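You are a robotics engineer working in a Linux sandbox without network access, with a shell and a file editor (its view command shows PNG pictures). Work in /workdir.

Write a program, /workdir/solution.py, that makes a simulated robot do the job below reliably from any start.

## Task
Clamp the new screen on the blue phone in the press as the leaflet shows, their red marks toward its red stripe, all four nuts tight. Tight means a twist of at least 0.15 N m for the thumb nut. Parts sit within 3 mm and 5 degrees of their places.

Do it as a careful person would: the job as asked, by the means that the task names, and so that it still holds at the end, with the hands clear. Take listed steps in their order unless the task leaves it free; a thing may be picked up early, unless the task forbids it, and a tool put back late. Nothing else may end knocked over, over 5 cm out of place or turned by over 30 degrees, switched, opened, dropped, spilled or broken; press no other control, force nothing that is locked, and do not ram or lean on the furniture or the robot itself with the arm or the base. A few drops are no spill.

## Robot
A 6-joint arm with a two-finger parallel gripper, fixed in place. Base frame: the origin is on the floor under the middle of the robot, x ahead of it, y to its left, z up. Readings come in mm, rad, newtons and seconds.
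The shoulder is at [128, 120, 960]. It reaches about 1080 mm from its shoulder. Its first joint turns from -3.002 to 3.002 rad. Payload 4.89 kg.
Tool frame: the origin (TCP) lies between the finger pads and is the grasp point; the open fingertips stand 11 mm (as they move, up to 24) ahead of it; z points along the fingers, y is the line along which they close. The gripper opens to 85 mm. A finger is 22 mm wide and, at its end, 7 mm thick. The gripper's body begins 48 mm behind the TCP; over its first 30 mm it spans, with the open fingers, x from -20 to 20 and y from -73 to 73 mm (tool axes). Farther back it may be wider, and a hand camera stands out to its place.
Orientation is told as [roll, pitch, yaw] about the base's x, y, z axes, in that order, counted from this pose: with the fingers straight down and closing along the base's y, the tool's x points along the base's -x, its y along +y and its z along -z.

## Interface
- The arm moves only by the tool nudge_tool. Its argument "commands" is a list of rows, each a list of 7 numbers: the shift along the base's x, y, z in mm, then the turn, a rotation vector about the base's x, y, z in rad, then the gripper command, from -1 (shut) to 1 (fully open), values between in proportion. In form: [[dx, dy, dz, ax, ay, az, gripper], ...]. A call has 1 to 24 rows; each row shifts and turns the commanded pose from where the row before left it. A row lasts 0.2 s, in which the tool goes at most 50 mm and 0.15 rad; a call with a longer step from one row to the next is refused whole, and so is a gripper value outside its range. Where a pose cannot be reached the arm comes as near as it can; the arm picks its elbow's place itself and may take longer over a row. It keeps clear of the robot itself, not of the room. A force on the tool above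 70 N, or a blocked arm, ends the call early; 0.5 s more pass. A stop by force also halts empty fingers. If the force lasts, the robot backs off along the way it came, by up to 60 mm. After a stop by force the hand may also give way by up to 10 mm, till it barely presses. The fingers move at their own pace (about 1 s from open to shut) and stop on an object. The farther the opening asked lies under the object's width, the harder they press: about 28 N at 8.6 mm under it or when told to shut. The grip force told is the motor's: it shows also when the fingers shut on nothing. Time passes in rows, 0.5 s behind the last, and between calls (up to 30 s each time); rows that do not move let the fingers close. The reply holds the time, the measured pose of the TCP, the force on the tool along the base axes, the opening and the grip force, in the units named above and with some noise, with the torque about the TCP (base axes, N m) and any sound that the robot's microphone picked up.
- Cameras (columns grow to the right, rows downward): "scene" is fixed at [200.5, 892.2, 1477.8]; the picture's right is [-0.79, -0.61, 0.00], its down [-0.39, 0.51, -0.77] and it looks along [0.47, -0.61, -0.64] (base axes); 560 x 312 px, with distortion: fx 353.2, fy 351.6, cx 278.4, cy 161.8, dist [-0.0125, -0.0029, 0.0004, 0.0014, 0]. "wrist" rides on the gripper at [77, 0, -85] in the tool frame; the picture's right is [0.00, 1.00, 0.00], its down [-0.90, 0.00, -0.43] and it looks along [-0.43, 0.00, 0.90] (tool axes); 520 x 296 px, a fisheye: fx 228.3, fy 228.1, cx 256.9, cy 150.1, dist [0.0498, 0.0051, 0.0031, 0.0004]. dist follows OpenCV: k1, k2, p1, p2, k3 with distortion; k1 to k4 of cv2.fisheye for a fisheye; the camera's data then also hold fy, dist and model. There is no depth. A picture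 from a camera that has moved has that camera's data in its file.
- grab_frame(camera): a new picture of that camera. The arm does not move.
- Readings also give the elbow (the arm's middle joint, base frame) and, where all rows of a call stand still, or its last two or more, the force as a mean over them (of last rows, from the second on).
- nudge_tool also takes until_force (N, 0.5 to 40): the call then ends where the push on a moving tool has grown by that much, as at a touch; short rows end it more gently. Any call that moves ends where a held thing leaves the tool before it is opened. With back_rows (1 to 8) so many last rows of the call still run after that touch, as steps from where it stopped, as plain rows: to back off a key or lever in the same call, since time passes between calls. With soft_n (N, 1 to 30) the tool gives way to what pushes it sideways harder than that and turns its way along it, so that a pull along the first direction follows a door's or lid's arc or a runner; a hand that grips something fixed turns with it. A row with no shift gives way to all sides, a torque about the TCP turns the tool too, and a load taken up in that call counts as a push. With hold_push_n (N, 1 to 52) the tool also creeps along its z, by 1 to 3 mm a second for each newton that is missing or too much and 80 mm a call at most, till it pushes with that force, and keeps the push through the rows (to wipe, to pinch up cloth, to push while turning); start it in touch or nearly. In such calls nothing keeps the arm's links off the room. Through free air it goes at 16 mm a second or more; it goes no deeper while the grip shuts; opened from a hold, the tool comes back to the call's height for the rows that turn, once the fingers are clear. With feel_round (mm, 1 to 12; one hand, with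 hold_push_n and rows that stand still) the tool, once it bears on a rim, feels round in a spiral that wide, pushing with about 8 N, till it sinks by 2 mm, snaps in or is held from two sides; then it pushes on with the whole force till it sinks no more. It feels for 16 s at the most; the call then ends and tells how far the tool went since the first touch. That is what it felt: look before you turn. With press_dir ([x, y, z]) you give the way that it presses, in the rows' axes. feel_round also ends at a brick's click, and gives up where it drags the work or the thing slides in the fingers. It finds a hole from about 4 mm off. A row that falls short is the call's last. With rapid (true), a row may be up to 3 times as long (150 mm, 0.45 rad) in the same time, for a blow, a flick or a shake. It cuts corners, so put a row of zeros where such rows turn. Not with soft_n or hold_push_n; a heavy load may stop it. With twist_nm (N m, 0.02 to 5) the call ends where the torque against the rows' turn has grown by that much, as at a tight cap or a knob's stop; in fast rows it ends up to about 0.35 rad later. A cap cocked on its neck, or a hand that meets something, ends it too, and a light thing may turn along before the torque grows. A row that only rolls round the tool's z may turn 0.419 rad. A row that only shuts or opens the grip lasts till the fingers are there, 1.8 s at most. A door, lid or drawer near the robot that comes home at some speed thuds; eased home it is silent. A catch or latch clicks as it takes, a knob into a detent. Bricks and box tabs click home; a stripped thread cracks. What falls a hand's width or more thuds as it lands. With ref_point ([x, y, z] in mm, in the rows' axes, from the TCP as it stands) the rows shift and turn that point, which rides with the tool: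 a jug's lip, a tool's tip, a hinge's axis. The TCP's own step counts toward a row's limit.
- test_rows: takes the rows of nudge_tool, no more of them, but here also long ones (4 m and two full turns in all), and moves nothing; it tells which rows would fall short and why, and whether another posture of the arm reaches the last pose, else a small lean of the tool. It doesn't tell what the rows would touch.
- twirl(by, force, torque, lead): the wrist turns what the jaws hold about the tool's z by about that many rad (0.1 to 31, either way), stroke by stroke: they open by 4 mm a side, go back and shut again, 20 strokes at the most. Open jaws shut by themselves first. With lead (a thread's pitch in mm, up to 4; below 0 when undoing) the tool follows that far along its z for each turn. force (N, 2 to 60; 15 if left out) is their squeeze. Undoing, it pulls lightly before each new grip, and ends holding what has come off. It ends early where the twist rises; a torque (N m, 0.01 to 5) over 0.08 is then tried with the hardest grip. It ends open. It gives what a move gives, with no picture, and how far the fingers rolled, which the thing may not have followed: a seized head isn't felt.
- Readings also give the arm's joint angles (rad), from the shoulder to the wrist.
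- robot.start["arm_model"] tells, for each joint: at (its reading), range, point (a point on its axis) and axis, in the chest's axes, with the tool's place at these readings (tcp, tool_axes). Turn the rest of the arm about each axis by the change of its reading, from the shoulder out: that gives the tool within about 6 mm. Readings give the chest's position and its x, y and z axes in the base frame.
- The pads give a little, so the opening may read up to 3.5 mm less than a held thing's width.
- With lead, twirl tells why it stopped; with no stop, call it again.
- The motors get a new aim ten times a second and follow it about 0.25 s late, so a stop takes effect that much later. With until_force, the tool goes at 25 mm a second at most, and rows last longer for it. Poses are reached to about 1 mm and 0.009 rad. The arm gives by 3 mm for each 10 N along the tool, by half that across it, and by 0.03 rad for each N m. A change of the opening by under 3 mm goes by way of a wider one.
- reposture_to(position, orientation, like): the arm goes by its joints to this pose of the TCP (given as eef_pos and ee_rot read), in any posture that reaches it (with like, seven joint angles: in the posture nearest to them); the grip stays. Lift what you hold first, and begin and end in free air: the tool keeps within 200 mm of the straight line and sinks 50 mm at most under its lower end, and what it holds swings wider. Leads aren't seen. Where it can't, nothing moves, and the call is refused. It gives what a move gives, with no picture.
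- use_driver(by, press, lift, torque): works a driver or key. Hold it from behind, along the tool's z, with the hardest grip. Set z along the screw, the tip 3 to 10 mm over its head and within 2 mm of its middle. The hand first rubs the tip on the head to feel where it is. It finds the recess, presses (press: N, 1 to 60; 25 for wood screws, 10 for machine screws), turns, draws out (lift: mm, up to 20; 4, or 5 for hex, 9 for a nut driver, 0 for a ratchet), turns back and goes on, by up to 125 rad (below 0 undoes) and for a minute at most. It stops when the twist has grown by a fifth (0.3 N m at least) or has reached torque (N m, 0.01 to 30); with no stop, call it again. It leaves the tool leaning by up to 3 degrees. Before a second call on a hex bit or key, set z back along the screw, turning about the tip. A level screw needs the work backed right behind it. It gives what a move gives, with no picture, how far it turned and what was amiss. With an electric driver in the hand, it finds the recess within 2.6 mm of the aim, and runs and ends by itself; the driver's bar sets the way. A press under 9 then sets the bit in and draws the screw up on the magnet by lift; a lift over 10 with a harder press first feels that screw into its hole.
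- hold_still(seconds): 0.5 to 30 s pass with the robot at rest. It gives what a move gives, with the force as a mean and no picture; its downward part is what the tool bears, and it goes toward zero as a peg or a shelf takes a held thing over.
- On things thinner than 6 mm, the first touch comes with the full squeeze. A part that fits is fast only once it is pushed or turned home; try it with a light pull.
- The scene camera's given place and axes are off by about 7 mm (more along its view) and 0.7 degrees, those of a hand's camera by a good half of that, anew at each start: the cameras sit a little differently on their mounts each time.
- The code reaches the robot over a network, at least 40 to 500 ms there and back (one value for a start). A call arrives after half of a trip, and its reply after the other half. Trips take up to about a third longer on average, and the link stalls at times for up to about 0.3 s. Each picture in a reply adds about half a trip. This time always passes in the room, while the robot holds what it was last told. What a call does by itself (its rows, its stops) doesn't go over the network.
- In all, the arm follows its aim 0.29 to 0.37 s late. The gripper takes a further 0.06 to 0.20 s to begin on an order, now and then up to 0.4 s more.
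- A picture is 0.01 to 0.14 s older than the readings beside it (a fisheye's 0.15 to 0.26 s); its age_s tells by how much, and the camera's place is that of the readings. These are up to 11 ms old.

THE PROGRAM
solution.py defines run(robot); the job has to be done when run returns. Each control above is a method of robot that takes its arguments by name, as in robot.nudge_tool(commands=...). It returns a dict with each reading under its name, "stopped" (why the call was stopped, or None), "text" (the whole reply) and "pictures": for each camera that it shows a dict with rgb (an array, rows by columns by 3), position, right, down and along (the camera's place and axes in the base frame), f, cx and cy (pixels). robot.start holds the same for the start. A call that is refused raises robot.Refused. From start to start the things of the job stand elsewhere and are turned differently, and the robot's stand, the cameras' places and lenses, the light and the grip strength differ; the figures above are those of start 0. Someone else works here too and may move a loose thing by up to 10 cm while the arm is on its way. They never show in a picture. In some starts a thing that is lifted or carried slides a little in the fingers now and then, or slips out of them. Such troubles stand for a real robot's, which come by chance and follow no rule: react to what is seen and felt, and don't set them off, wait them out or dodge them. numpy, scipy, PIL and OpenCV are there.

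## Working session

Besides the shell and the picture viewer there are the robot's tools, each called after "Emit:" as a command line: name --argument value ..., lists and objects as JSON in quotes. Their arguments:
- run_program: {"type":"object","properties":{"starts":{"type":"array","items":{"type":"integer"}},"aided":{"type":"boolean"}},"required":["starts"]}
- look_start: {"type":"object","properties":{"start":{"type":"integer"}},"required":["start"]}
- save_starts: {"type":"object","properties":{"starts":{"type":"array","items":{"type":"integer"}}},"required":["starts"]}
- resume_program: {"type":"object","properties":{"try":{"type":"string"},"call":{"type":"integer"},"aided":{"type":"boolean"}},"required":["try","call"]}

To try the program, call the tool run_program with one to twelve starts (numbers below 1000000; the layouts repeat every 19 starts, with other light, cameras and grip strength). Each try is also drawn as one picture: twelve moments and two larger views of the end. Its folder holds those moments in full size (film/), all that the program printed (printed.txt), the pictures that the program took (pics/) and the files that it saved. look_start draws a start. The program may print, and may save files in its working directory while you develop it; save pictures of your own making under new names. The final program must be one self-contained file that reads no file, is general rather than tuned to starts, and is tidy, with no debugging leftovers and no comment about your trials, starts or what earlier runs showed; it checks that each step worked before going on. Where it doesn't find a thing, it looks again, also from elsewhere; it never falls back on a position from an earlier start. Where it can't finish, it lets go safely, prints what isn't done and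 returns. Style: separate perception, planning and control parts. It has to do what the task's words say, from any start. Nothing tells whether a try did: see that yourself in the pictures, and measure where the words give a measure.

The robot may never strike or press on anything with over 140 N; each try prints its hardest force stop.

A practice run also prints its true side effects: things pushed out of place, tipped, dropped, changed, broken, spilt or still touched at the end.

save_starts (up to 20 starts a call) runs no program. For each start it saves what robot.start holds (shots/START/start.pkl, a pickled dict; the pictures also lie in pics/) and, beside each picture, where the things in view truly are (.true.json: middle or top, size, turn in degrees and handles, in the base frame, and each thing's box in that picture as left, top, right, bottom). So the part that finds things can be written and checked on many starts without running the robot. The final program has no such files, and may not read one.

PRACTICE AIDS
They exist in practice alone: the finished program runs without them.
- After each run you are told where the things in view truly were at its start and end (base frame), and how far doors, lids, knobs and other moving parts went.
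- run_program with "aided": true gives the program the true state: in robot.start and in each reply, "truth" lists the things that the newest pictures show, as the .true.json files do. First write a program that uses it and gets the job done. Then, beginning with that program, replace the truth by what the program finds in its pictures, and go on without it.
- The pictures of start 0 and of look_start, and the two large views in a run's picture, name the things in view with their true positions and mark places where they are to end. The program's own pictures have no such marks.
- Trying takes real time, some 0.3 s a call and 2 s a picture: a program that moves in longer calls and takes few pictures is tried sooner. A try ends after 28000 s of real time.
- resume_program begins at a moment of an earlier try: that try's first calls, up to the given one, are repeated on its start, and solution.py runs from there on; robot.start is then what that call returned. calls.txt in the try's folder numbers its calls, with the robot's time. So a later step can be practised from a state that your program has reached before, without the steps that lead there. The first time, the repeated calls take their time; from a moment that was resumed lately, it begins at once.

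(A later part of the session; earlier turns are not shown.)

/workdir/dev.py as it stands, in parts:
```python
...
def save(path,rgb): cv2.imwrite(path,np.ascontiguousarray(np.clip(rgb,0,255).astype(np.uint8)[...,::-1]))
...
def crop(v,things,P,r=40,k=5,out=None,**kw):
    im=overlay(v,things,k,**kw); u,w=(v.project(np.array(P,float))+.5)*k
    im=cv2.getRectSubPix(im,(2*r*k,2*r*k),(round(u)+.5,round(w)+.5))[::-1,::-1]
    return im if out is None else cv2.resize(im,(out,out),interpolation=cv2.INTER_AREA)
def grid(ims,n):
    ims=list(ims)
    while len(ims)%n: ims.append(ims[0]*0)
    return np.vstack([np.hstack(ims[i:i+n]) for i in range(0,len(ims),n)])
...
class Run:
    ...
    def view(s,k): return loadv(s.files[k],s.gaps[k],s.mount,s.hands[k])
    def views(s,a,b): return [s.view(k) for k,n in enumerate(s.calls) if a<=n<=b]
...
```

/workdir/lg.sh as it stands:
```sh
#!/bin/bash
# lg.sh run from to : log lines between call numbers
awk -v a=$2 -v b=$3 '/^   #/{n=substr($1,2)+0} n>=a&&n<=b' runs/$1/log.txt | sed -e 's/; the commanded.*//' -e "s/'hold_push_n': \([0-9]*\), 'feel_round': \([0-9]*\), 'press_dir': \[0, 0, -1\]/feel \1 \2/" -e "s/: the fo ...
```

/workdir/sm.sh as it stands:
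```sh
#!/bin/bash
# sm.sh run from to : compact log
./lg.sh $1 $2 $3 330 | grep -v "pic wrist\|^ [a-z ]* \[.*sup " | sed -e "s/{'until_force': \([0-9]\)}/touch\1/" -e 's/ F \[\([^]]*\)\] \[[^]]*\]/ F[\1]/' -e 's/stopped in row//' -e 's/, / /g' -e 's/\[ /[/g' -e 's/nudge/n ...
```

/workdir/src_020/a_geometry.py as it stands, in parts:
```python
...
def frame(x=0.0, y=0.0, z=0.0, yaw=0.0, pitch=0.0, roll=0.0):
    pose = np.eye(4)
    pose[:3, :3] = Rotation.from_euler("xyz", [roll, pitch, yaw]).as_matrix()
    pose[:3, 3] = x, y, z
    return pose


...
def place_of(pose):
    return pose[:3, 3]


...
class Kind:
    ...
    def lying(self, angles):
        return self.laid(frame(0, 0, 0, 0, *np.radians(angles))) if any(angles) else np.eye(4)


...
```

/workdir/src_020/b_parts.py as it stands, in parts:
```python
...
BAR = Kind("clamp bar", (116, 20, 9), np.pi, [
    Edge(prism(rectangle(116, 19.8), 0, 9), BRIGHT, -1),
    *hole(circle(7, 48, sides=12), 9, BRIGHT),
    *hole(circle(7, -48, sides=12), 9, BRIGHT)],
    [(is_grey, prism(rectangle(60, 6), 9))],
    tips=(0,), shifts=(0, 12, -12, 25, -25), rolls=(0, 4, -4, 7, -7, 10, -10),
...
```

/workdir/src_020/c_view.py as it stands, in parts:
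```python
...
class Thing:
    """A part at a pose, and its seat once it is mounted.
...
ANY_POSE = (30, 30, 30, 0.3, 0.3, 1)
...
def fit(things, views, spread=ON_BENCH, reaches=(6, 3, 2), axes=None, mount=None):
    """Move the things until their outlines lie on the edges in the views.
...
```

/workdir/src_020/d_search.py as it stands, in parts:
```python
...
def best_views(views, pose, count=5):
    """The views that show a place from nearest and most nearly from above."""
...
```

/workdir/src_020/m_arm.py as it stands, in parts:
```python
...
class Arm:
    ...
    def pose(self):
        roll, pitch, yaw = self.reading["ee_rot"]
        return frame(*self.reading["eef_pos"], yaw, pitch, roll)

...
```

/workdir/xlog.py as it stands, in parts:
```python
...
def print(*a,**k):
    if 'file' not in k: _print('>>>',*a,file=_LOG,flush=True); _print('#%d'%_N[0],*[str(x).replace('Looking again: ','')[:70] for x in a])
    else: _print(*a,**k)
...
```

View /workdir/runs/020_start92/film.png

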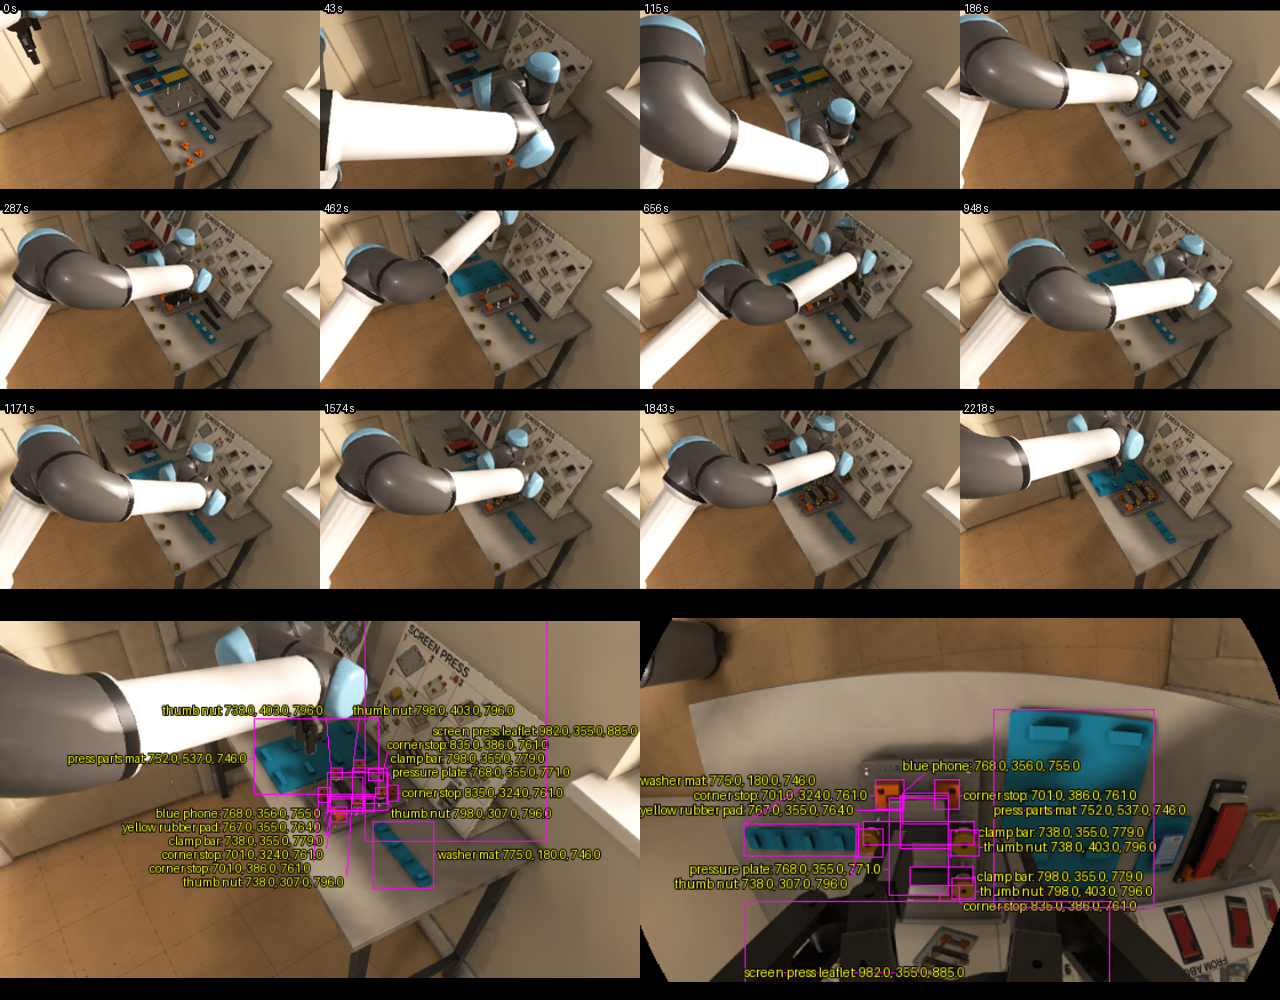

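View /workdir/runs/020_start93/film.png

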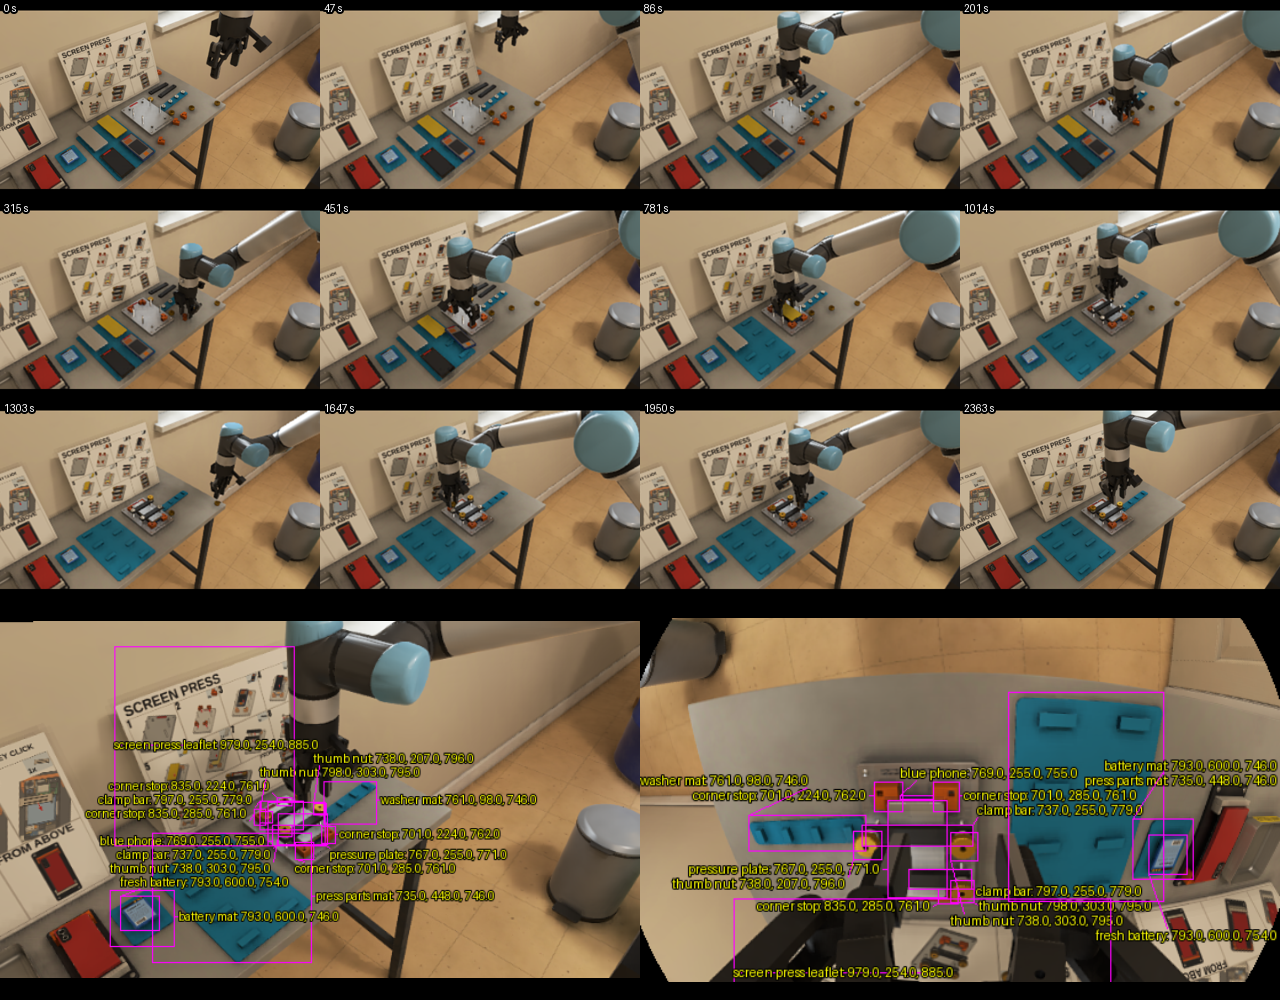

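```bash
cd /workdir; ls runs/020_start93; ./sm.sh 020_start93 185 275 190 | head -90
```

```text
calls.txt
film
film.png
log.txt
pics
printed.txt
solution.py
VERIFY corner stop [700.78 284.56 751.84] rpy [0. 0 -90.32] sup 1.00/1.00 seen 1.00 moved [0.3 -0.29 0 ] -0.4
PLAN ('blue phone [658.05 399.21 751.84] rpy [0. 0 2.02] sup 1.00/0.99 seen 1.00' 'grasp' ([0.  0  19.51]) ([0.  0  2.02]) 'w' 58 'cost 0' 'seat' ([0. 0 0.]))
 #187 n4 t 346.9 [657.4 399.1 816.7] [0.11 0.23 2.12] F[0.1 0.1 -1.0] gap 66.5 0.0 
TRACK blue phone [658.04 399.23 751.84] rpy [0. 0 2.] sup 1.00/1.00 seen 1.00 moved [-0.01 0.01 0 ] -0.0
 #190 n1 t 350.2 [656.8 399.8 801.1] [0.23 0.23 2.12] F[0.3 0.3 0.6] gap 66.5 0.0 
 #191 n4 touch6 t 352.0 [656.8 399.5 779.0] [0.23 0.23 2.12] F[0.8 0.0 -0.6] gap 66.5 0.1 
SETTLE [658.04 399.23 778.35] [0. 0 2.]
 #192 n1 t 353.2 [656.8 399.5 779.1] [0.23 0.23 2.12] F[0.15 0.28 -0.11] gap 66.5 0.0 
 #193 n1 t 354.5 [658.2 399.5 778.2] [-0.17 -0.11 2.12] F[0.3 0.3 -0.6] gap 66.5 0.1 
 #194 n4 touch4 t 356.4 [658.8 398.9 771.7] [-0.17 -0.11 2.12] F[-0.9 0.2 0.0] gap 66.5 0.0 
 #195 n1 t 358.0 [658.8 399.0 772.0] [-0.17 -0.11 2.12] F[-0.11 0.47 0.52] gap 57.8 27.9 
 #196 n3 {'until_force': 20} t 359.7 [657.9 399.4 788.7] [-0.17 -0.11 2.12] F[-1.4 0.4 -0.8] gap 57.8 28.1 
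 #197 n10 t 362.6 [730.6 303.8 831.8] [0. -0.17 0.63] F[-0.2 -1.0 0.8] gap 44.4 0.1 STOP  9: the held thing left the tool
 #198 n1 t 364.2 [729.6 305.6 831.3] [0. -0.17 0.63] F[-0.03 -0.05 0.07] gap 66.5 0.1 
>>> Looking again: the blue phone isn't in the fingers
 #199 n1 t 365.4 [730.2 305.0 836.3] [0. -0.17 0.63] F[-0.2 -0.1 0.2] gap 66.5 0.1 
 #200 n4 t 367.6 [657.8 298.1 939.0] [0.11 0.23 0.23] F[-0.6 -0.4 0.1] gap 66.5 0.1 
 #201 n1 t 369.2 [657.7 298.1 939.1] [0.11 0.29 0.23] F[0.21 0.23 -0.16] gap 85.3 0.0 
 #202 n5 t 372.3 [662.4 487.8 941.9] [0.11 0 0.06] F[-0.3 -0.4 0.1] gap 85.3 0.2 
 #205 n4 t 377.2 [783.2 423.6 941.5] [0.11 0 0.17] F[0.0 -0.2 0.8] gap 85.3 0.0 
 #208 n5 t 381.3 [774.5 255.7 943.4] [0.23 0 0.17] F[0.1 0.8 1.0] gap 85.3 0.0 
 #211 n4 t 385.9 [656.5 294.7 942.0] [0.11 0 0.06] F[0.1 0.2 -0.2] gap 85.3 0.1 
 #214 n5 t 390.2 [653.0 113.9 939.8] [0.23 0 0.17] F[0.2 0.1 0.5] gap 85.3 0.1 
 #217 n4 t 394.2 [788.2 101.7 945.4] [-0.29 0.17 -0.4 ] F[0.3 0.2 0.5] gap 85.3 0.1 
 #220 n4 t 398.2 [826.5 -42.3 942.0] [0.11 0.11 0.17] F[0.2 0.3 0.1] gap 85.3 0.1 
 #223 n4 t 402.0 [666.8 -56.6 941.5] [0. -0.17 0.23] F[0.1 0.8 0.1] gap 85.3 0.0 
 #226 n8 t 406.9 [792.4 203.7 858.9] [24.98 0.11 -0.23] F[-0.4 -0.6 0.1] gap 85.3 0.0 
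 #229 n4 t 411.0 [795.2 252.6 869.4] [0.23 0.06 -0.11] F[0.3 0.6 -0.4] gap 85.3 0.1 
 #232 n4 t 414.8 [789.1 307.3 860.6] [-24.81 -0.11 0.29] F[-0.6 0.7 0.2] gap 85.3 0.0 
FALLEN 110 blue phone [688.38 359.85 750.15] rpy [15.53 -1.93 -2.8 ] sup 1.00/0.99
 #235 n17 t 451.1 [689.8 334.7 844.6] [-0.11 0.11 -89.9 ] F[0.4 0.4 -0.4] gap 85.3 0.0 
 #238 n17 t 458.0 [715.7 321.0 835.6] [24.58 0 -0.17] F[-0.7 0.2 0.1] gap 85.3 0.0 
 #241 n8 t 462.7 [716.7 399.0 835.4] [-25.38 0 0. ] F[1.1 0.8 -1.1] gap 85.3 0.1 
 #244 n17 t 469.3 [686.0 381.0 843.2] [-0.11 0.11 89.9 ] F[0.3 -0.3 -0.4] gap 85.3 0.1 
FALLEN 15 blue phone [688.49 360.14 750.14] rpy [15.75 -1.97 -2.94] sup 0.99/0.98
STOCK press [766.91 254.52 751.84] [0. 0 0.07] leaflet [904.91 254.72 739.84] [0. 0 -0.79]
PLAN ('blue phone [688.49 360.14 750.14] rpy [15.75 -1.97 -2.94] sup 0.99/0.98 seen 1.00' 'grasp' ([-35.52 0  17.5 ]) ([15.74 0  -2.38]) 'w' 58 'cost 26' 'seat' None)
 #247 n16 t 505.4 [653.2 346.4 810.4] [15.7 0.29 -2.41] F[-0.4 -0.2 0.3] gap 66.5 0.0 
TRACK blue phone [688.38 360.14 750.14] rpy [15.75 -1.97 -2.93] sup 1.00/1.00 seen 1.00 moved [-0.11 -0.01 0 ] 0.0
 #250 n1 t 508.7 [653.3 350.8 795.4] [15.58 0.29 -2.29] F[-0.4 0.5 0.9] gap 66.5 0.0 
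 #251 n4 touch6 t 510.5 [653.8 357.4 775.0] [15.7 0.29 -2.29] F[-0.7 0.4 -0.1] gap 66.5 0.1 
SETTLE [652.03 355.34 772.5 ] [15.74 0 -2.37]
 #252 n1 t 511.8 [653.8 357.1 774.9] [15.7 0.29 -2.29] F[0.37 -0.3 -0.11] gap 66.5 0.1 
 #253 n1 t 513.0 [653.2 354.5 773.0] [16.04 -0.11 -2.29] F[-0.1 0.3 0.2] gap 66.5 0.1 
 #254 n1 t 514.3 [652.2 355.7 771.2] [15.58 -0.11 -2.23] F[-0.8 -0.5 -0.4] gap 66.5 0.1 
 #255 n1 t 515.6 [652.2 355.8 772.5] [15.58 -0.11 -2.23] F[0.4 -0.1 0.0] gap 66.5 0.1 
 #256 n4 touch4 t 517.4 [651.5 356.3 766.9] [15.53 -0.11 -2.23] F[0.1 0.4 2.5] gap 66.5 0.6 
 #257 n1 t 519.2 [651.3 355.5 767.5] [15.3 0 -2.18] F[-0.77 -1.66 4.05] gap 58.2 27.7 
 #258 n3 {'until_force': 20} t 520.9 [650.8 356.8 781.3] [15.53 0 -2.23] F[0.6 -0.2 -1.0] gap 58.2 28.3 
ASIDE (([622.62 397.96 771.51]) ([0.  2.  2.02]) 'left 0')
 #259 n1 t 522.3 [651.1 356.8 786.5] [15.53 -0.11 -2.23] F[0.4 1.0 -1.7] gap 58.2 27.4 
 #260 n4 t 524.1 [623.2 398.2 791.8] [-0.23 2.18 2.12] F[-0.7 0.0 -0.6] gap 58.1 27.8 
 #261 n13 touch3 t 527.4 [622.1 398.5 772.0] [-0.11 2.12 2.12] F[0.0 0.2 0.9] gap 58.1 27.6 STOP  12 FORCE
 #262 n1 t 529.0 [622.1 398.5 772.0] [-0.11 2.12 2.12] F[0.1 -0.02 -0.01] gap 66.3 0.0 
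 #263 n4 t 530.9 [621.5 398.0 792.8] [-0.06 2.12 2.01] F[0.1 0.0 -0.2] gap 66.3 0.1 
 #264 n2 t 532.3 [621.5 397.8 818.1] [-0.06 2.12 2.12] F[1.1 -0.2 0.0] gap 66.3 0.0 
>>> Looking again: a stray blue phone has been set down
 #265 n1 t 533.6 [621.5 397.8 822.8] [-0.11 2.12 2.01] F[-0.6 -0.3 -0.8] gap 66.3 0.1 
 #266 n11 t 537.0 [657.5 295.0 942.3] [0.23 0 -68.81] F[0.0 0.8 -0.8] gap 66.3 0.0 
 #267 n1 t 538.6 [657.6 295.0 942.3] [0.23 0 -68.81] F[0.1 0.09 0.16] gap 85.1 0.1 
 #268 n5 t 540.7 [668.9 484.8 946.6] [0. -0.29 -68.81] F[0.0 0.6 -0.3] gap 85.1 0.0 
 #271 n4 t 544.8 [775.3 423.4 939.3] [0. 0 -68.81] F[-0.3 0.4 -0.2] gap 85.1 0.1 
 #274 n5 t 548.8 [773.3 254.0 942.4] [0.11 0.11 -68.81] F[0.4 -0.5 0.3] gap 85.1 0.0 
```

```bash
cd /workdir; ./sm.sh 020_start92 245 500 200 | grep -v "^ #[0-9]* n[0-9]* t .*gap 8[45]" | head -120
```

```text
 #245 n1 t 352.7 [827.8 189.9 791.5] [0.17 0 -85.37] F[-0.5 0.6 -0.2] gap 28.7 0.0 
 #246 n4 touch6 t 354.3 [828.6 190.7 772.0] [0.17 0 -85.49] F[-0.7 0.1 -0.4] gap 28.7 0.1 
SETTLE [827.72 190.78 771.07] [0. 0 -85.47]
 #247 n1 t 355.2 [828.6 190.7 772.2] [0.17 0 -85.37] F[0.11 0.26 0.23] gap 28.7 0.0 
 #248 n1 t 356.2 [827.3 190.4 770.9] [0.17 0 -85.49] F[0.5 -0.4 -0.2] gap 28.7 0.1 
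 #249 n4 touch4 t 357.7 [826.4 191.1 763.9] [0.17 0 -85.37] F[0.0 -0.4 0.2] gap 28.7 0.1 
 #250 n1 t 359.1 [826.3 191.1 764.4] [0.17 0 -85.49] F[-0.32 -0.33 1.09] gap 20.1 24.6 
 #251 n3 {'until_force': 20} t 360.5 [826.3 189.8 779.3] [0.17 0 -85.37] F[0.1 -0.2 -0.2] gap 20.1 25.0 
 #252 n1 t 361.8 [826.4 189.6 791.0] [0.17 0 -85.37] F[-0.2 -0.6 0.1] gap 20.1 24.8 
 #253 n9 t 363.9 [809.1 294.6 837.6] [-0.17 0.11 -88.29] F[-0.8 1.1 0.2] gap 5.3 0.0 STOP  8: the held thing left the tool
 #254 n1 t 365.2 [809.4 293.0 837.9] [-0.11 0.11 -88.29] F[0.01 0.07 -0.07] gap 27.7 0.1 
>>> Looking again: the clamp bar isn't in the fingers
 #255 n1 t 366.2 [809.4 292.9 843.0] [-0.11 0.11 -88.29] F[0.1 0.5 0.4] gap 27.7 0.1 
 #256 n13 t 369.8 [658.6 393.2 942.3] [0.29 -0.11 0.11] F[0.1 0.2 0.6] gap 27.7 0.0 
FALLEN 110 
FALLEN 600 
STOCK press [768.59 354.98 752.05] [0. 0 0.01] leaflet [909.59 355. 740.05] [0. 0 0.01]
PLAN ('clamp bar [880.32 242.47 740.05] rpy [0. 0 85.55] sup 0.69/0.62 seen 1.00' 'grasp' ([0.  1.68 25.42]) ([-4.  0  85.55]) 'w' 20 'cost 16' 'seat' ([30. 0 23.]))
 #291 n1 t 438.4 [787.3 405.5 861.0] [-25.1 -0.23 -0.4 ] F[0.8 0.4 -0.3] gap 30.7 1.5 
 #292 n4 t 440.0 [786.5 405.0 861.6] [-0.4 -0.11 -0.4 ] F[-0.1 0.0 0.9] gap 28.2 0.1 
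 #293 n13 t 443.4 [787.5 243.2 810.7] [-0.11 -0.17 85.2 ] F[1.4 0.0 -0.8] gap 28.2 0.1 
 #294 n1 t 444.4 [786.9 243.1 810.7] [-4.18 0 85.2 ] F[-0.8 -0.3 -0.2] gap 28.2 0.1 
 #295 n3 t 445.7 [880.1 244.2 811.6] [-4.13 0.11 85.2 ] F[0.5 0.1 -0.3] gap 28.2 0.0 
TRACK FAILED clamp bar [880.32 242.47 740.05] rpy [0. 0 85.55] sup 0.69/0.62 seen 1.00
>>> Looking again: the clamp bar isn't where it was
 #298 n1 t 448.0 [881.1 243.4 816.8] [-4.3 0 85.2] F[-0.4 -0.4 0.3] gap 28.2 0.0 
 #299 n24 t 454.0 [660.0 393.6 942.5] [0. -0.17 -68.98] F[0.2 0.5 0.4] gap 28.2 0.2 
FALLEN 110 clamp bar [880.17 242.63 740.05] rpy [0. 0 85.62] sup 0.66/0.61r
FALLEN 15 clamp bar [879.89 242.61 740.05] rpy [0. 0 -94.33] sup 0.67/0.62r
FALLEN 600 clamp bar [880.23 242.62 740.05] rpy [0. 0 85.66] sup 0.66/0.61r
FALLEN 15 clamp bar [880.13 242.72 740.05] rpy [0. 0 -94.2] sup 0.65/0.60r
STOCK press [768.59 354.98 752.05] [0. 0 0.01] leaflet [909.59 355. 740.05] [0. 0 0.01]
PLAN None
>>> Looking again: no clamp bar can be taken
FALLEN 110 clamp bar [880.8 242.74 740.05] rpy [0. 0 85.56] sup 0.73/0.69r
FALLEN 15 clamp bar [880.69 242.72 740.05] rpy [0. 0 85.53] sup 0.67/0.63r
FALLEN 600 clamp bar [880.8 242.74 740.05] rpy [0. 0 85.56] sup 0.73/0.69r
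FALLEN 15 clamp bar [880.67 242.75 740.05] rpy [0. 0 85.55] sup 0.69/0.64r
STOCK press [768.59 354.98 752.05] [0. 0 0.01] leaflet [909.59 355. 740.05] [0. 0 0.01]
PLAN ('clamp bar [880.67 242.75 740.05] rpy [0. 0 85.55] sup 0.69/0.64 seen 1.00' 'grasp' ([-14.92 1.68 26.59]) ([-4.  -7.  85.55]) 'w' 20 'cost 35' 'seat' ([30. 0 23.]))
 #382 n3 t 716.1 [785.2 274.1 836.5] [-25.32 0 -0.06] F[0.2 0.8 0.0] gap 28.3 0.1 
 #383 n4 t 717.6 [784.5 272.5 826.4] [-0.11 0.11 -0.06] F[-0.2 -0.6 1.2] gap 28.3 0.1 
 #384 n13 t 721.0 [785.2 227.5 812.4] [0.11 -0.11 85.49] F[0.6 0.1 0.0] gap 28.3 0.0 
 #385 n2 t 722.1 [784.8 227.6 812.1] [-4.01 -6.93 85.71] F[-0.5 0.3 -0.2] gap 28.3 0.0 
 #386 n3 t 723.5 [877.4 227.2 812.6] [-3.9 -6.93 85.71] F[0.8 0.6 0.6] gap 28.3 0.1 
TRACK FAILED clamp bar [880.67 242.75 740.05] rpy [0. 0 85.55] sup 0.69/0.64 seen 1.00
>>> Looking again: the clamp bar isn't where it was
 #389 n1 t 725.8 [877.4 227.2 817.7] [-4.01 -6.88 85.71] F[0.2 -1.0 -0.4] gap 28.3 0.2 
 #390 n15 t 729.9 [658.9 394.8 942.6] [-0.17 0 0. ] F[-0.2 -0.3 -0.5] gap 28.3 0.0 
FALLEN 110 
FALLEN 600 
STOCK press [768.59 354.98 752.05] [0. 0 0.01] leaflet [909.59 355. 740.05] [0. 0 0.01]
PLAN ('clamp bar [880.35 242.53 740.05] rpy [0. 0 85.59] sup 0.69/0.62 seen 1.00' 'grasp' ([12.  2.93 26.4 ]) ([-7.  0  85.59]) 'w' 20 'cost 40' 'seat' ([30. 0 23.]))
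 #425 n1 t 798.8 [783.8 406.9 861.2] [-24.87 0.11 -0.17] F[1.3 0.1 -1.1] gap 27.7 0.0 
 #426 n4 t 800.4 [783.6 407.4 861.3] [0. 0.23 -0.23] F[-1.1 0.2 0.6] gap 27.7 0.1 
 #427 n13 t 803.7 [784.1 255.1 811.3] [0.06 -0.11 85.49] F[0.2 1.5 -0.6] gap 27.7 0.1 
 #428 n2 t 804.9 [783.3 255.7 811.7] [-6.88 0.23 85.43] F[-0.8 -0.3 -0.3] gap 27.7 0.0 
 #429 n3 t 806.2 [876.5 255.1 812.0] [-6.59 0.23 85.37] F[0.1 -0.8 -0.3] gap 27.7 0.0 
TRACK clamp bar [880.3 243.26 740.05] rpy [0. 0 85.26] sup 0.64/0.56 seen 1.00 moved [-0.05 0.73 0 ] -0.3
 #432 n1 t 808.4 [877.4 255.3 796.0] [-6.82 0.23 84.91] F[1.2 0.9 0.1] gap 27.7 0.0 
 #433 n4 touch6 t 810.0 [877.9 256.1 774.7] [-6.82 0.23 84.91] F[-0.5 0.0 0.5] gap 27.7 0.1 
SETTLE [878.38 255.46 773.45] [-7. 0 85.26]
 #434 n1 t 811.0 [877.8 256.1 774.6] [-6.82 0.23 84.91] F[-0.22 0.15 -0.08] gap 27.7 0.0 
 #435 n1 t 811.9 [877.3 255.6 774.5] [-6.82 0.17 85.43] F[0.0 0.1 0.3] gap 27.7 0.1 
 #436 n1 t 812.9 [878.8 255.9 773.6] [-6.99 -0.29 84.91] F[0.3 -0.4 0.3] gap 27.7 0.1 
 #437 n1 t 813.8 [877.9 256.3 773.5] [-6.99 -0.29 85.37] F[0.2 1.1 0.0] gap 27.7 0.1 
 #438 n1 t 814.8 [878.6 255.4 772.6] [-7.28 0.4 85.43] F[-0.2 -0.5 0.3] gap 27.7 0.0 
 #439 n1 t 815.7 [878.4 255.1 773.4] [-6.82 0.17 85.43] F[-1.1 0.1 -0.4] gap 27.7 0.1 
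 #440 n4 touch4 t 816.9 [878.2 254.6 771.9] [-6.82 0.17 85.43] F[0.9 -0.3 -1.1] gap 27.7 0.1 STOP  3 FORCE
>>> Looking again: the fingers came down on something
 #441 n7 t 819.1 [878.7 255.5 810.2] [-6.82 0.17 85.43] F[0.8 0.0 0.4] gap 27.7 0.0 
 #442 n24 t 825.1 [658.4 394.9 942.3] [-0.29 -0.11 -68.93] F[0.4 -0.1 0.3] gap 27.7 0.1 
FALLEN 110 clamp bar [849.55 227.34 740.05] rpy [0. 0 -89.1] sup 0.74/0.71r
FALLEN 15 clamp bar [849.48 227.53 740.05] rpy [0. 0 -89.06] sup 0.62/0.60r
FALLEN 600 clamp bar [849.55 227.34 740.05] rpy [0. 0 -89.1] sup 0.74/0.71r
```

```bash
cd /workdir; ./sm.sh 020_start92 440 620 200 | grep -v "^ #[0-9]* n[0-9]* t \|SETTLE" | head -50; cat dev.py | head -80; ls runs/020_start92/pics | head -5; ls runs/020_start92/pics | wc -l
```

```text
 #440 n4 touch4 t 816.9 [878.2 254.6 771.9] [-6.82 0.17 85.43] F[0.9 -0.3 -1.1] gap 27.7 0.1 STOP  3 FORCE
>>> Looking again: the fingers came down on something
FALLEN 110 clamp bar [849.55 227.34 740.05] rpy [0. 0 -89.1] sup 0.74/0.71r
FALLEN 15 clamp bar [849.48 227.53 740.05] rpy [0. 0 -89.06] sup 0.62/0.60r
FALLEN 600 clamp bar [849.55 227.34 740.05] rpy [0. 0 -89.1] sup 0.74/0.71r
FALLEN 15 clamp bar [849.48 227.48 740.05] rpy [0. 0 -89.12] sup 0.63/0.61r
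STOCK press [768.59 354.98 752.05] [0. 0 0.01] leaflet [909.59 355. 740.05] [0. 0 0.01]
PLAN ('clamp bar [849.55 227.33 740.05] rpy [0. 0 90.91] sup 0.74/0.71 seen 1.00' 'grasp' ([30.32 4.17 29.17]) ([10.  -13.  -89.09]) 'w' 20 'cost 78' 'seat' ([-30. 0 23.]))
TRACK clamp bar [849.99 226.67 740.05] rpy [0. 0 90.8] sup 0.70/0.63 seen 1.00 moved [0.45 -0.66 0 ] -0.1
 #507 n4 touch6 t 1003.8 [846.3 256.3 776.7] [10.03 -12.78 -89.32] F[-0.2 0.4 0.8] gap 28.4 0.0 
 #511 n4 touch4 t 1008.1 [844.7 257.2 768.4] [9.97 -12.78 -89.32] F[-0.6 1.2 -0.5] gap 28.4 0.2 
 #513 n3 {'until_force': 20} t 1010.9 [845.2 256.9 784.4] [10.03 -12.72 -89.32] F[0.2 0.3 -0.6] gap 20.6 25.4 
INHAND clamp bar [22.85 0 -34.08] rpy [0 -12.87 178.14] sup 0.79/0.64 seen 0.72 d [-0.13 0 -0.81] [0. -0.13 -1.86]
 #522 n13 touch4 t 1021.7 [738.0 385.8 823.3] [-0.46 -12.89 -88.12] F[0.7 -0.3 0.6] gap 20.6 24.5 STOP  4 FORCE
 #523 n12 touch6 t 1025.0 [738.1 385.1 804.1] [-0.23 -13.12 -88.29] F[-1.3 -0.1 0.8] gap 20.4 25.0 STOP  12 FORCE
INSERT True clamp bar miss [0.15 -0.26 1.04] [-0.2 0.26 -0.17]
VERIFY clamp bar [738.82 354.42 775.05] rpy [0. 0 90.48] sup 0.68/0.52 seen 1.00 moved [0.23 -0.55 0 ] 0.5
PLAN ('clamp bar [879.87 242.58 740.05] rpy [0. 0 85.73] sup 0.86/0.85 seen 1.00' 'grasp' ([0.  1.68 25.42]) ([-4.  0  85.73]) 'w' 20 'cost 16' 'seat' ([30. 0 23.]))
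TRACK clamp bar [879.83 243.62 740.05] rpy [0. 0 85.66] sup 0.63/0.55 seen 1.00 moved [-0.04 1.03 0 ] -0.1
 #534 n4 touch6 t 1042.9 [878.1 243.7 772.2] [-3.9 0.29 86.12] F[-0.5 1.3 -0.3] gap 28.0 0.1 
 #537 n4 touch4 t 1046.4 [878.1 243.5 765.3] [-3.9 0.29 85.6 ] F[-1.4 0.1 -0.6] gap 28.0 0.0 
 #539 n3 {'until_force': 20} t 1049.1 [877.8 243.3 780.8] [-4.13 -0.17 85.6 ] F[-0.7 -0.1 -0.7] gap 20.3 24.6 
INHAND clamp bar [-0.62 0 -24.75] rpy [0. 0.4 0 ] sup 0.78/0.77 seen 0.71 d [-0.62 0 0.16] [0. 0.4 0 ]
 #553 n13 touch4 t 1070.4 [798.0 355.0 801.2] [0.17 -0.4 -90.01] F[-0.1 0.8 -1.3] gap 19.7 24.6 STOP  13 FORCE
INSERT True clamp bar miss [0.46 0.52 1.39] [0.17 0 179.98]
VERIFY clamp bar [798.41 355.02 775.05] rpy [0. 0 89.9] sup 0.77/0.64 seen 1.00 moved [-0.18 0.04 0 ] -0.1
PLAN ('washer [776.32 156.73 752.05] rpy [0. 0 -0.1] sup 0.96/0.94 seen 1.00' 'grasp' ([0.  0  22.56]) ([0.  0  -0.1]) 'w' 18 'cost 0' 'seat' ([-30. 48. 32.]))
TRACK washer [776.87 157.02 752.05] rpy [0. 0 -0.1] sup 0.92/0.87 seen 1.00 moved [0.54 0.28 0 ] 0.0
 #563 n4 touch6 t 1084.7 [778.0 156.5 783.0] [0. -0.11 0 ] F[0.3 -0.5 0.2] gap 26.0 0.0 
 #566 n4 touch4 t 1088.1 [776.4 156.2 772.8] [0. -0.11 0 ] F[-0.3 -0.2 0.0] gap 26.0 0.0 
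 #568 n3 {'until_force': 20} t 1090.8 [775.4 156.7 788.7] [0. -0.11 0 ] F[0.8 0.0 0.3] gap 17.7 24.6 
INHAND washer [0.61 0 -20.49] rpy [0. -1.19 0 ] sup 1.00/1.00 seen 0.46 d [0.61 0 0.36] [0. -1.19 0 ]
 #576 n8 touch4 t 1102.0 [739.0 402.7 808.3] [0. 1.38 0 ] F[-0.9 -0.5 0.1] gap 17.7 24.8 STOP  8 FORCE
INSERT True washer miss [0.53 -0.27 3.75] [0. 0.19 -0.01]
VERIFY washer [738.46 403.13 784.05] rpy [0. 0 0.01] sup 0.89/0.83 seen 1.00 moved [-0.13 0.16 0 ] 0.0
PLAN ('washer [778.07 110.63 752.05] rpy [0. 0 0.24] sup 0.96/0.93 seen 1.00' 'grasp' ([0.  0  22.56]) ([0.  0  0.24]) 'w' 18 'cost 0' 'seat' ([-30. -48. 32.]))
TRACK washer [778.43 111.11 752.05] rpy [0. 0 0.24] sup 0.89/0.81 seen 1.00 moved [0.35 0.49 0 ] 0.0
 #586 n4 touch6 t 1116.2 [777.3 110.9 782.4] [0.23 -0.29 0.11] F[-0.1 0.4 0.2] gap 25.7 0.0 
 #591 n4 touch4 t 1121.6 [778.8 111.2 774.6] [0.17 -0.29 0.11] F[0.3 -0.4 -1.4] gap 25.7 0.1 
 #593 n3 {'until_force': 20} t 1124.3 [779.2 112.3 789.8] [0.17 -0.29 0.11] F[0.8 -0.8 0.3] gap 17.9 25.4 
INHAND washer [-0.3 0 -22.45] rpy [0 -0.81 0 ] sup 0.92/0.89 seen 0.46 d [-0.3 0 0.1] [0 -0.81 0 ]
 #601 n8 touch4 t 1135.0 [739.4 307.5 808.5] [0.23 0.92 0.11] F[-0.2 -0.2 0.5] gap 17.9 24.9 STOP  8 FORCE
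INSERT True washer miss [0.14 0.62 2. ] [0.23 0.11 0.1 ]
VERIFY washer [738.92 307.34 784.05] rpy [0. 0 0.01] sup 0.89/0.79 seen 1.00 moved [0.31 0.37 0 ] 0.0
PLAN ('washer [774.65 202.67 752.05] rpy [0. 0 -0.25] sup 0.95/0.93 seen 1.00' 'grasp' ([0.  0  22.56]) ([0.  0  -0.25]) 'w' 18 'cost 0' 'seat' ([30. -48. 32.]))
TRACK washer [775.03 202.86 752.05] rpy [0. 0 -0.25] sup 1.00/1.00 seen 1.00 moved [0.38 0.18 0 ] 0.0
 #611 n4 touch6 t 1146.3 [776.2 203.9 780.0] [-0.23 0 -0.4 ] F[-0.7 0.0 0.0] gap 25.9 0.0 
 #615 n4 touch4 t 1150.7 [774.7 203.2 774.6] [0.17 -0.29 -0.4 ] F[0.0 -1.3 -0.5] gap 25.9 0.2 
 #617 n3 {'until_force': 20} t 1153.4 [774.7 203.5 790.3] [-0.11 -0.11 0 ] F[-0.6 0.1 -0.9] gap 18.3 25.1 
import glob,json,sys
exec(''.join(open(f).read() for f in sorted(glob.glob('/workdir/src/[a-z]_*.py'))))
np.set_printoptions(suppress=True,linewidth=170,precision=2)
CAM=np.eye(4); CAM[:3,:3]=Rotation.from_matrix(np.array([[0,1,0],[.9035,0,.4287],[.4287,0,-.9035]]).T).as_matrix(); CAM[:3,3]=[-77.3,-.5,84.9]
def loadv(path,gap=85,mount=None,hand=None):
    p=json.load(open(path.replace('.png','.json'))); p['rgb']=cv2.imread(path)[...,::-1].copy()
    v=View(p)
    if v.fisheye: v=View(p,v.told@inverse(CAM) if hand is None else hand,gap)
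    if mount is not None: v.set_mount(mount)
    v.path=path
    return v
def save(path,rgb): cv2.imwrite(path,np.ascontiguousarray(np.clip(rgb,0,255).astype(np.uint8)[...,::-1]))
def overlay(v,things,k=4,mask=False,reach=2):
    im=cv2.resize(np.clip(v.rgb,0,255).astype(np.uint8),None,fx=k,fy=k,interpolation=cv2.INTER_CUBIC)
    if mask:
        cs,_=cv2.findContours(cv2.resize(v.clear,None,fx=k,fy=k,interpolation=cv2.INTER_NEAREST),cv2.RETR_LIST,cv2.CHAIN_APPROX_NONE); cv2.drawContours(im,cs,-1,(255,0,255),1)
    for t in things:
        m=match_edges(v,t.kind,t.pose,reach)
        if m is None: continue
        e=m.errors(t.pose)
        for p,ee,s in zip(v.project(transform(t.pose,m.points)),e,m.strength):
            q=(p+.5)*k-.5; cv2.circle(im,(int(q[0]*16),int(q[1]*16)),int(16*max(.7,k/4)),(0,255,0) if abs(ee)<1 and s>WEAKEST_EDGE else (255,0,0),-1,cv2.LINE_AA,4)
    return im
def crop(v,things,P,r=40,k=5,out=None,**kw):
    im=overlay(v,things,k,**kw); u,w=(v.project(np.array(P,float))+.5)*k
    im=cv2.getRectSubPix(im,(2*r*k,2*r*k),(round(u)+.5,round(w)+.5))[::-1,::-1]
    return im if out is None else cv2.resize(im,(out,out),interpolation=cv2.INTER_AREA)
def grid(ims,n):
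    ims=list(ims)
    while len(ims)%n: ims.append(ims[0]*0)
    return np.vstack([np.hstack(ims[i:i+n]) for i in range(0,len(ims),n)])
def show(t): return '%s %s yaw %.2f sup %.2f seen %.2f'%(t.kind.name,place_of(t.pose),np.degrees(yaw_of(t.pose)),t.support,t.share_seen)
def pics(run): return sorted(glob.glob(f'/workdir/runs/{run}/pics/*wrist.png'),key=lambda f:int(f.split('/')[-1].split('_')[0]))
def survey_run(s): return pics(('009' if s<29 else '010')+f'_start{s}')
def truth(s):
    T=[]
    for f in sorted(glob.glob(f'/workdir/shots/{s%19}/pics/*.true.json')):
        for t in json.load(open(f))['things']:
            if not any(u['name']==t['name'] and u['centre']==t['centre'] for u in T): T.append(t)
    return T
import pickle
KINDS={k.name:k for k in (PRESS,PHONE,SCREEN,PAD,PLATE,BAR,WASHER,STOP,NUT)}
KINDS.update({'yellow rubber pad':PAD,'nylon washer':WASHER})
def calibrated(s):
    m,th=pickle.load(open(f'/workdir/v/cal{s}.pkl','rb'))
    return [loadv(f,mount=m) for f in survey_run(s)[1:]],[Thing(KINDS[n],p) for n,p in th]
def mosaic(V,g):
    tot,w=0,1e-9
    for v in V:
        rgb,seen=top_view(v,g); d=place_of(v.pose)-g; k=seen*np.abs(d[...,2])**3/(d**2).sum(-1)**2
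        tot=tot+rgb*k[...,None]; w=w+k
    return tot/w[...,None]
import re
class Run:
    "log lines with the pictures they came from"
    def __init__(s,run):
        s.lines=open(f'/workdir/runs/{run}/log.txt').read().split('\n'); s.files=pics(run)[1:]; s.ev=[]; k=-1; gap=85; n=0
        s.mount=np.array(eval(re.search(r'MOUNT (\[.*?\])','\n'.join(s.lines)).group(1))); s.gaps=[]; s.calls=[]; s.hands=[]; hand=None
        for l in s.lines:
            if m:=re.match(r'   #(\d+)',l): n=int(m.group(1))
            if m:=re.search(r'gap ([\d.]+)',l): gap=float(m.group(1))
            if m:=re.search(r' t [\d.]+ \[(.*?)\] \[(.*?)\]',l): hand=frame(*np.array(m.group(1).split(','),float),*np.radians(np.array(m.group(2).split(),float))[::-1])
            if 'pic wrist' in l: s.hands.append(hand); k+=1; s.gaps.append(gap); s.calls.append(n)
            if m:=re.match(r'(TRACK|INHAND|VERIFY) (FAILED )?([a-z ]+) \[(.*?)\] rpy \[(.*?)\] sup ([\d.]+)',l):
                p=np.array(m.group(4).split(),float); e=np.radians(np.array(m.group(5).split(),float))
                s.ev.append((m.group(1),m.group(3),k,frame(*p,e[2],e[1],e[0]),float(m.group(6))))
            if m:=re.match(r'STOCK press \[(.*?)\] \[(.*?)\] leaflet \[(.*?)\] \[(.*?)\]',l):
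                s.press=frame(*np.array(m.group(1).split(),float),np.radians(float(m.group(2).split()[2]))); s.leaflet=frame(*np.array(m.group(3).split(),float),np.radians(float(m.group(4).split()[2])))
    def view(s,k): return loadv(s.files[k],s.gaps[k],s.mount,s.hands[k])
    def views(s,a,b): return [s.view(k) for k,n in enumerate(s.calls) if a<=n<=b]
    def events(s,what,name):
        for w,nm,k,p,sup in s.ev:
            if w==what and nm==name:
                v=s.view(k); yield v,Thing(KINDS[nm],v.hand@p if w=='INHAND' else p,sup)
000_scene.json
000_scene.png
000_wrist.json
000_wrist.png
002_scene.json
328
```

```bash
cd /workdir; cat > t40.py <<'E'
from dev import *
R=Run('020_start92')
B=[Thing(BAR,frame(879.87,242.58,740.05,np.radians(85.73))),Thing(BAR,frame(849.55,227.33,740.05,np.radians(90.9)))]
ims=[]
for a in (264,267,273,276,297,388,431,530):
    ks=[k for k,n in enumerate(R.calls) if n>=a]; v=R.view(ks[0])
    ims.append(crop(v,B if a<500 else B[:1],(865,240,745),r=80,k=3,out=400))
save('v/a.png',grid(ims,4))
E
OMP_NUM_THREADS=1 python3 t40.py
```

```text
(no output)
```

View /workdir/v/a.png

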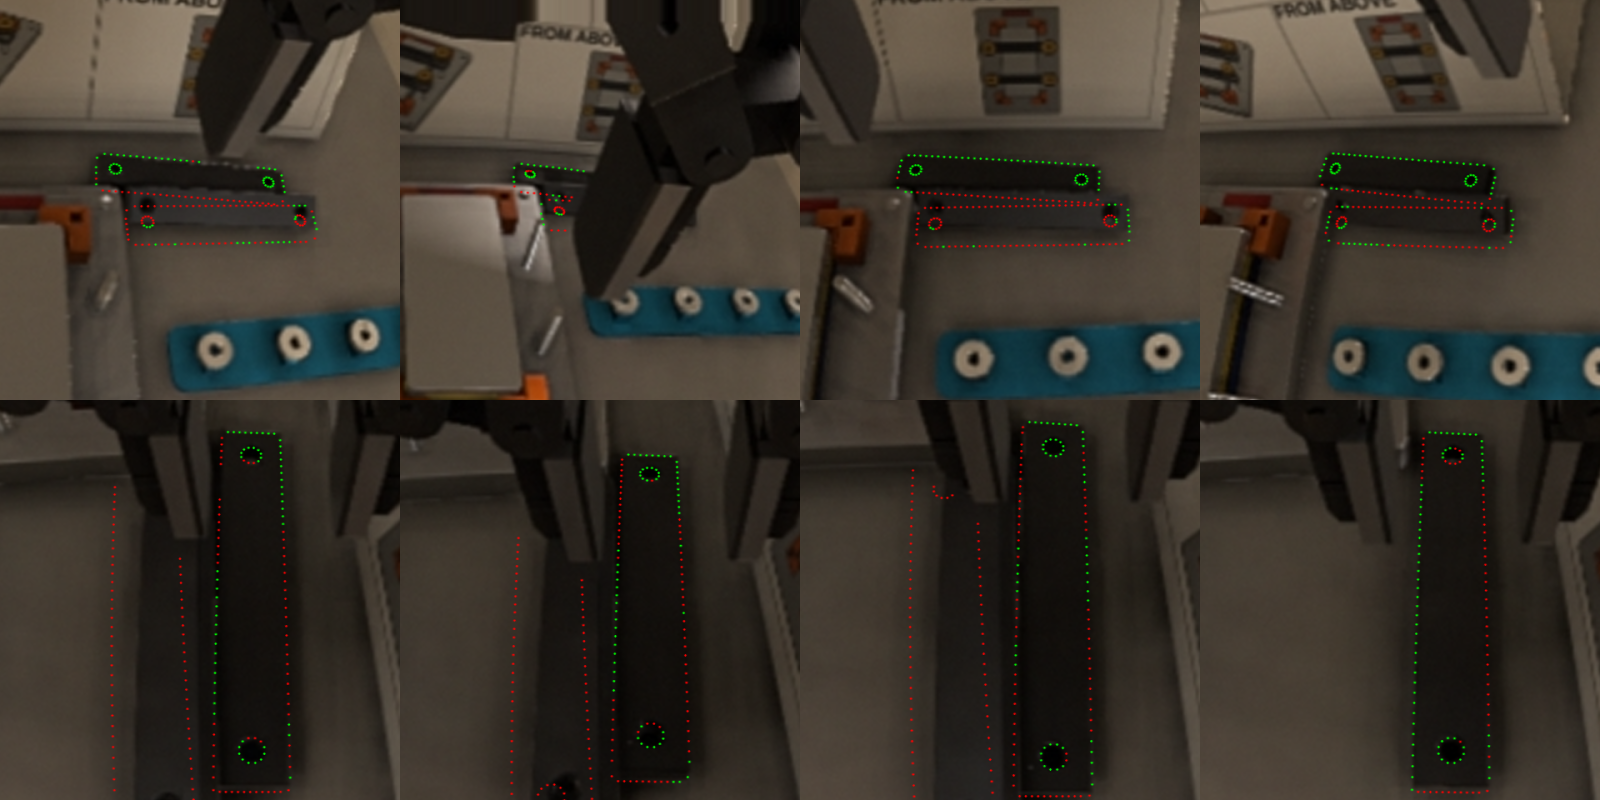

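```bash
cd /workdir; cat stock.py; cat > t41.py <<'E'
from dev import *
R=Run('020_start92')
V=R.views(257,291)
print(len(V))
ims=[]
for roll in (20,30,45,-20,-30,-45):
  for x in (853,858,863):
    p=frame(x,228,740.05,np.radians(90))@BAR.lying((0,roll))
    t=Thing(BAR,p); near=best_views(V,p); fit([t],near,ANY_POSE,(8,5,3,2))
    print(roll,x,place_of(t.pose),np.degrees(Rotation.from_matrix(t.pose[:3,:3]).as_euler('xyz')),'%.2f %.2f'%(t.support,t.least_support))
    ims.append((t.support,t))
t=max(ims,key=lambda a:a[0])[1]
save('v/a.png',grid([crop(v,[t],(865,240,745),r=70,k=4,out=420) for v in best_views(V,t.pose,6)],3))
E
OMP_NUM_THREADS=1 python3 t41.py
```

```text
"re-surveys of a run, rebuilt offline"
from dev import *
import os
NAMES={'blue phone':'blue phone','new screen':'new screen','rubber pad':'rubber pad','pressure plate':'pressure plate','clamp bar':'clamp bar','washer':'washer','thumb nut':'thumb nut','corner stop':'corner stop'}
def parse(l):
    m=re.match(r'\s*([a-z ]+) \[(.*?)\] rpy \[(.*?)\] sup ([\d.]+)',l)
    if not m: return None
    p=np.array(m.group(2).split(),float); e=np.radians(np.array(m.group(3).split(),float))
    return Thing(KINDS[m.group(1)],frame(*p,e[2],e[1],e[0]),float(m.group(4)))
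def seat_of(t,press):
    return min((s for S in STEPS for s in S if s.kind is t.kind),key=lambda s:np.linalg.norm(place_of(press@s.pose)-place_of(t.pose)))
def stocks(run):
    R=Run(run); T=pickle.load(open(f'runs/{run}/truth.pkl','rb')) if os.path.exists(f'runs/{run}/truth.pkl') else []
    n=0; out=[]; plan=None; pos=None; cur=None; first=None
    for i,l in enumerate(R.lines):
        if m:=re.match(r'   #(\d+)',l):
            n=int(m.group(1))
            if m:=re.search(r' t [\d.]+ \[(.*?)\]',l): pos=np.array(m.group(1).split(','),float)
        if l.startswith("PLAN ('"): plan=parse(l[7:])
        if l.startswith('>>> Look'): cur=dict(a=n,why=l[19:60],trail=[place_of(plan.pose),pos] if plan else [pos],kind=plan and plan.kind)
        if l.startswith('STOCK'):
            th=[]
            for x in R.lines[i+1:]:
                t=parse(x) if x.startswith('   ') and '#' not in x else None
                if not t: break
                if 'SEATED' in x: t.seat=seat_of(t,R.press)
                th.append(t)
            if first is None: first=dict(b=n,things=th)
            else:
                cur.update(b=n,things=th,ks=[k for k,c in enumerate(R.calls) if cur['a']<c<=n]); tr={}
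                for c,x in T:
                    if cur['a']+4<c<=n:
                        for t in (x['things'] if isinstance(x,dict) else x): tr[(t['name'],tuple(round(u/4) for u in t['centre']))]=t
                cur['truth']=list(tr.values()); out.append(cur)
    R.first_views=R.views(0,first['b'])[1:]
    return R,first,out
def true_one(t,truth,tol=6):
    return any(t.kind.name in u['name'] and np.linalg.norm(np.array(u['centre'])-place_of(t.middle))<tol for u in truth)
def scene_of(R,first,s):
    sc=Scene(R.press,R.leaflet); sc.things=[replace(t) for t in first['things']]; sc.note_layout(R.first_views)
    sc.things=[replace(t) for t in s['things'] if t.seat]
    seats=next(S for S in STEPS if sc.vacant(S))
    sc.things+=[replace(t) for t in s['things'] if not t.seat and (t.kind is not seats[0].kind or any(h.kind is t.kind and apart(h.pose,t.pose)<3 and t.upright for h in sc.homes))]
    return sc,seats
11
20 853 [858.87 227.93 745.4 ] [-24.81  -0.84  88.47] 0.53 0.45
20 858 [858.87 227.94 745.46] [-25.1   -0.9   88.46] 0.52 0.45
20 863 [858.85 227.95 745.46] [-24.85  -0.89  88.48] 0.52 0.45
30 853 [858.81 227.96 745.46] [-24.56  -0.89  88.46] 0.52 0.44
30 858 [858.85 227.93 745.41] [-24.72  -0.85  88.46] 0.52 0.45
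30 863 [858.21 228.02 745.66] [-20.4   -0.94  88.59] 0.50 0.43
45 853 [850.79 229.34 745.33] [43.25 -5.58 92.15] 0.38 0.35
45 858 [858.87 227.96 745.49] [-25.17  -0.91  88.47] 0.54 0.46
45 863 [853.51 229.11 747.94] [46.49 -3.96 96.65] 0.30 0.27
-20 853 [858.97 227.92 745.43] [-25.81  -0.83  88.45] 0.53 0.45
-20 858 [859.12 227.92 745.38] [-27.1   -0.75  88.45] 0.54 0.46
-20 863 [858.94 227.93 745.42] [-25.55  -0.82  88.46] 0.53 0.45
-30 853 [858.99 227.92 745.42] [-25.95  -0.81  88.45] 0.53 0.45
-30 858 [859.15 227.91 745.39] [-27.43  -0.74  88.44] 0.53 0.46
-30 863 [859.3  227.9  745.41] [-28.85  -0.73  88.43] 0.53 0.46
-45 853 [859.   227.92 745.43] [-26.16  -0.81  88.45] 0.53 0.45
-45 858 [859.32 227.91 745.43] [-29.08  -0.72  88.44] 0.53 0.46
-45 863 [860.07 227.86 745.53] [-34.97  -0.57  88.47] 0.51 0.45
```

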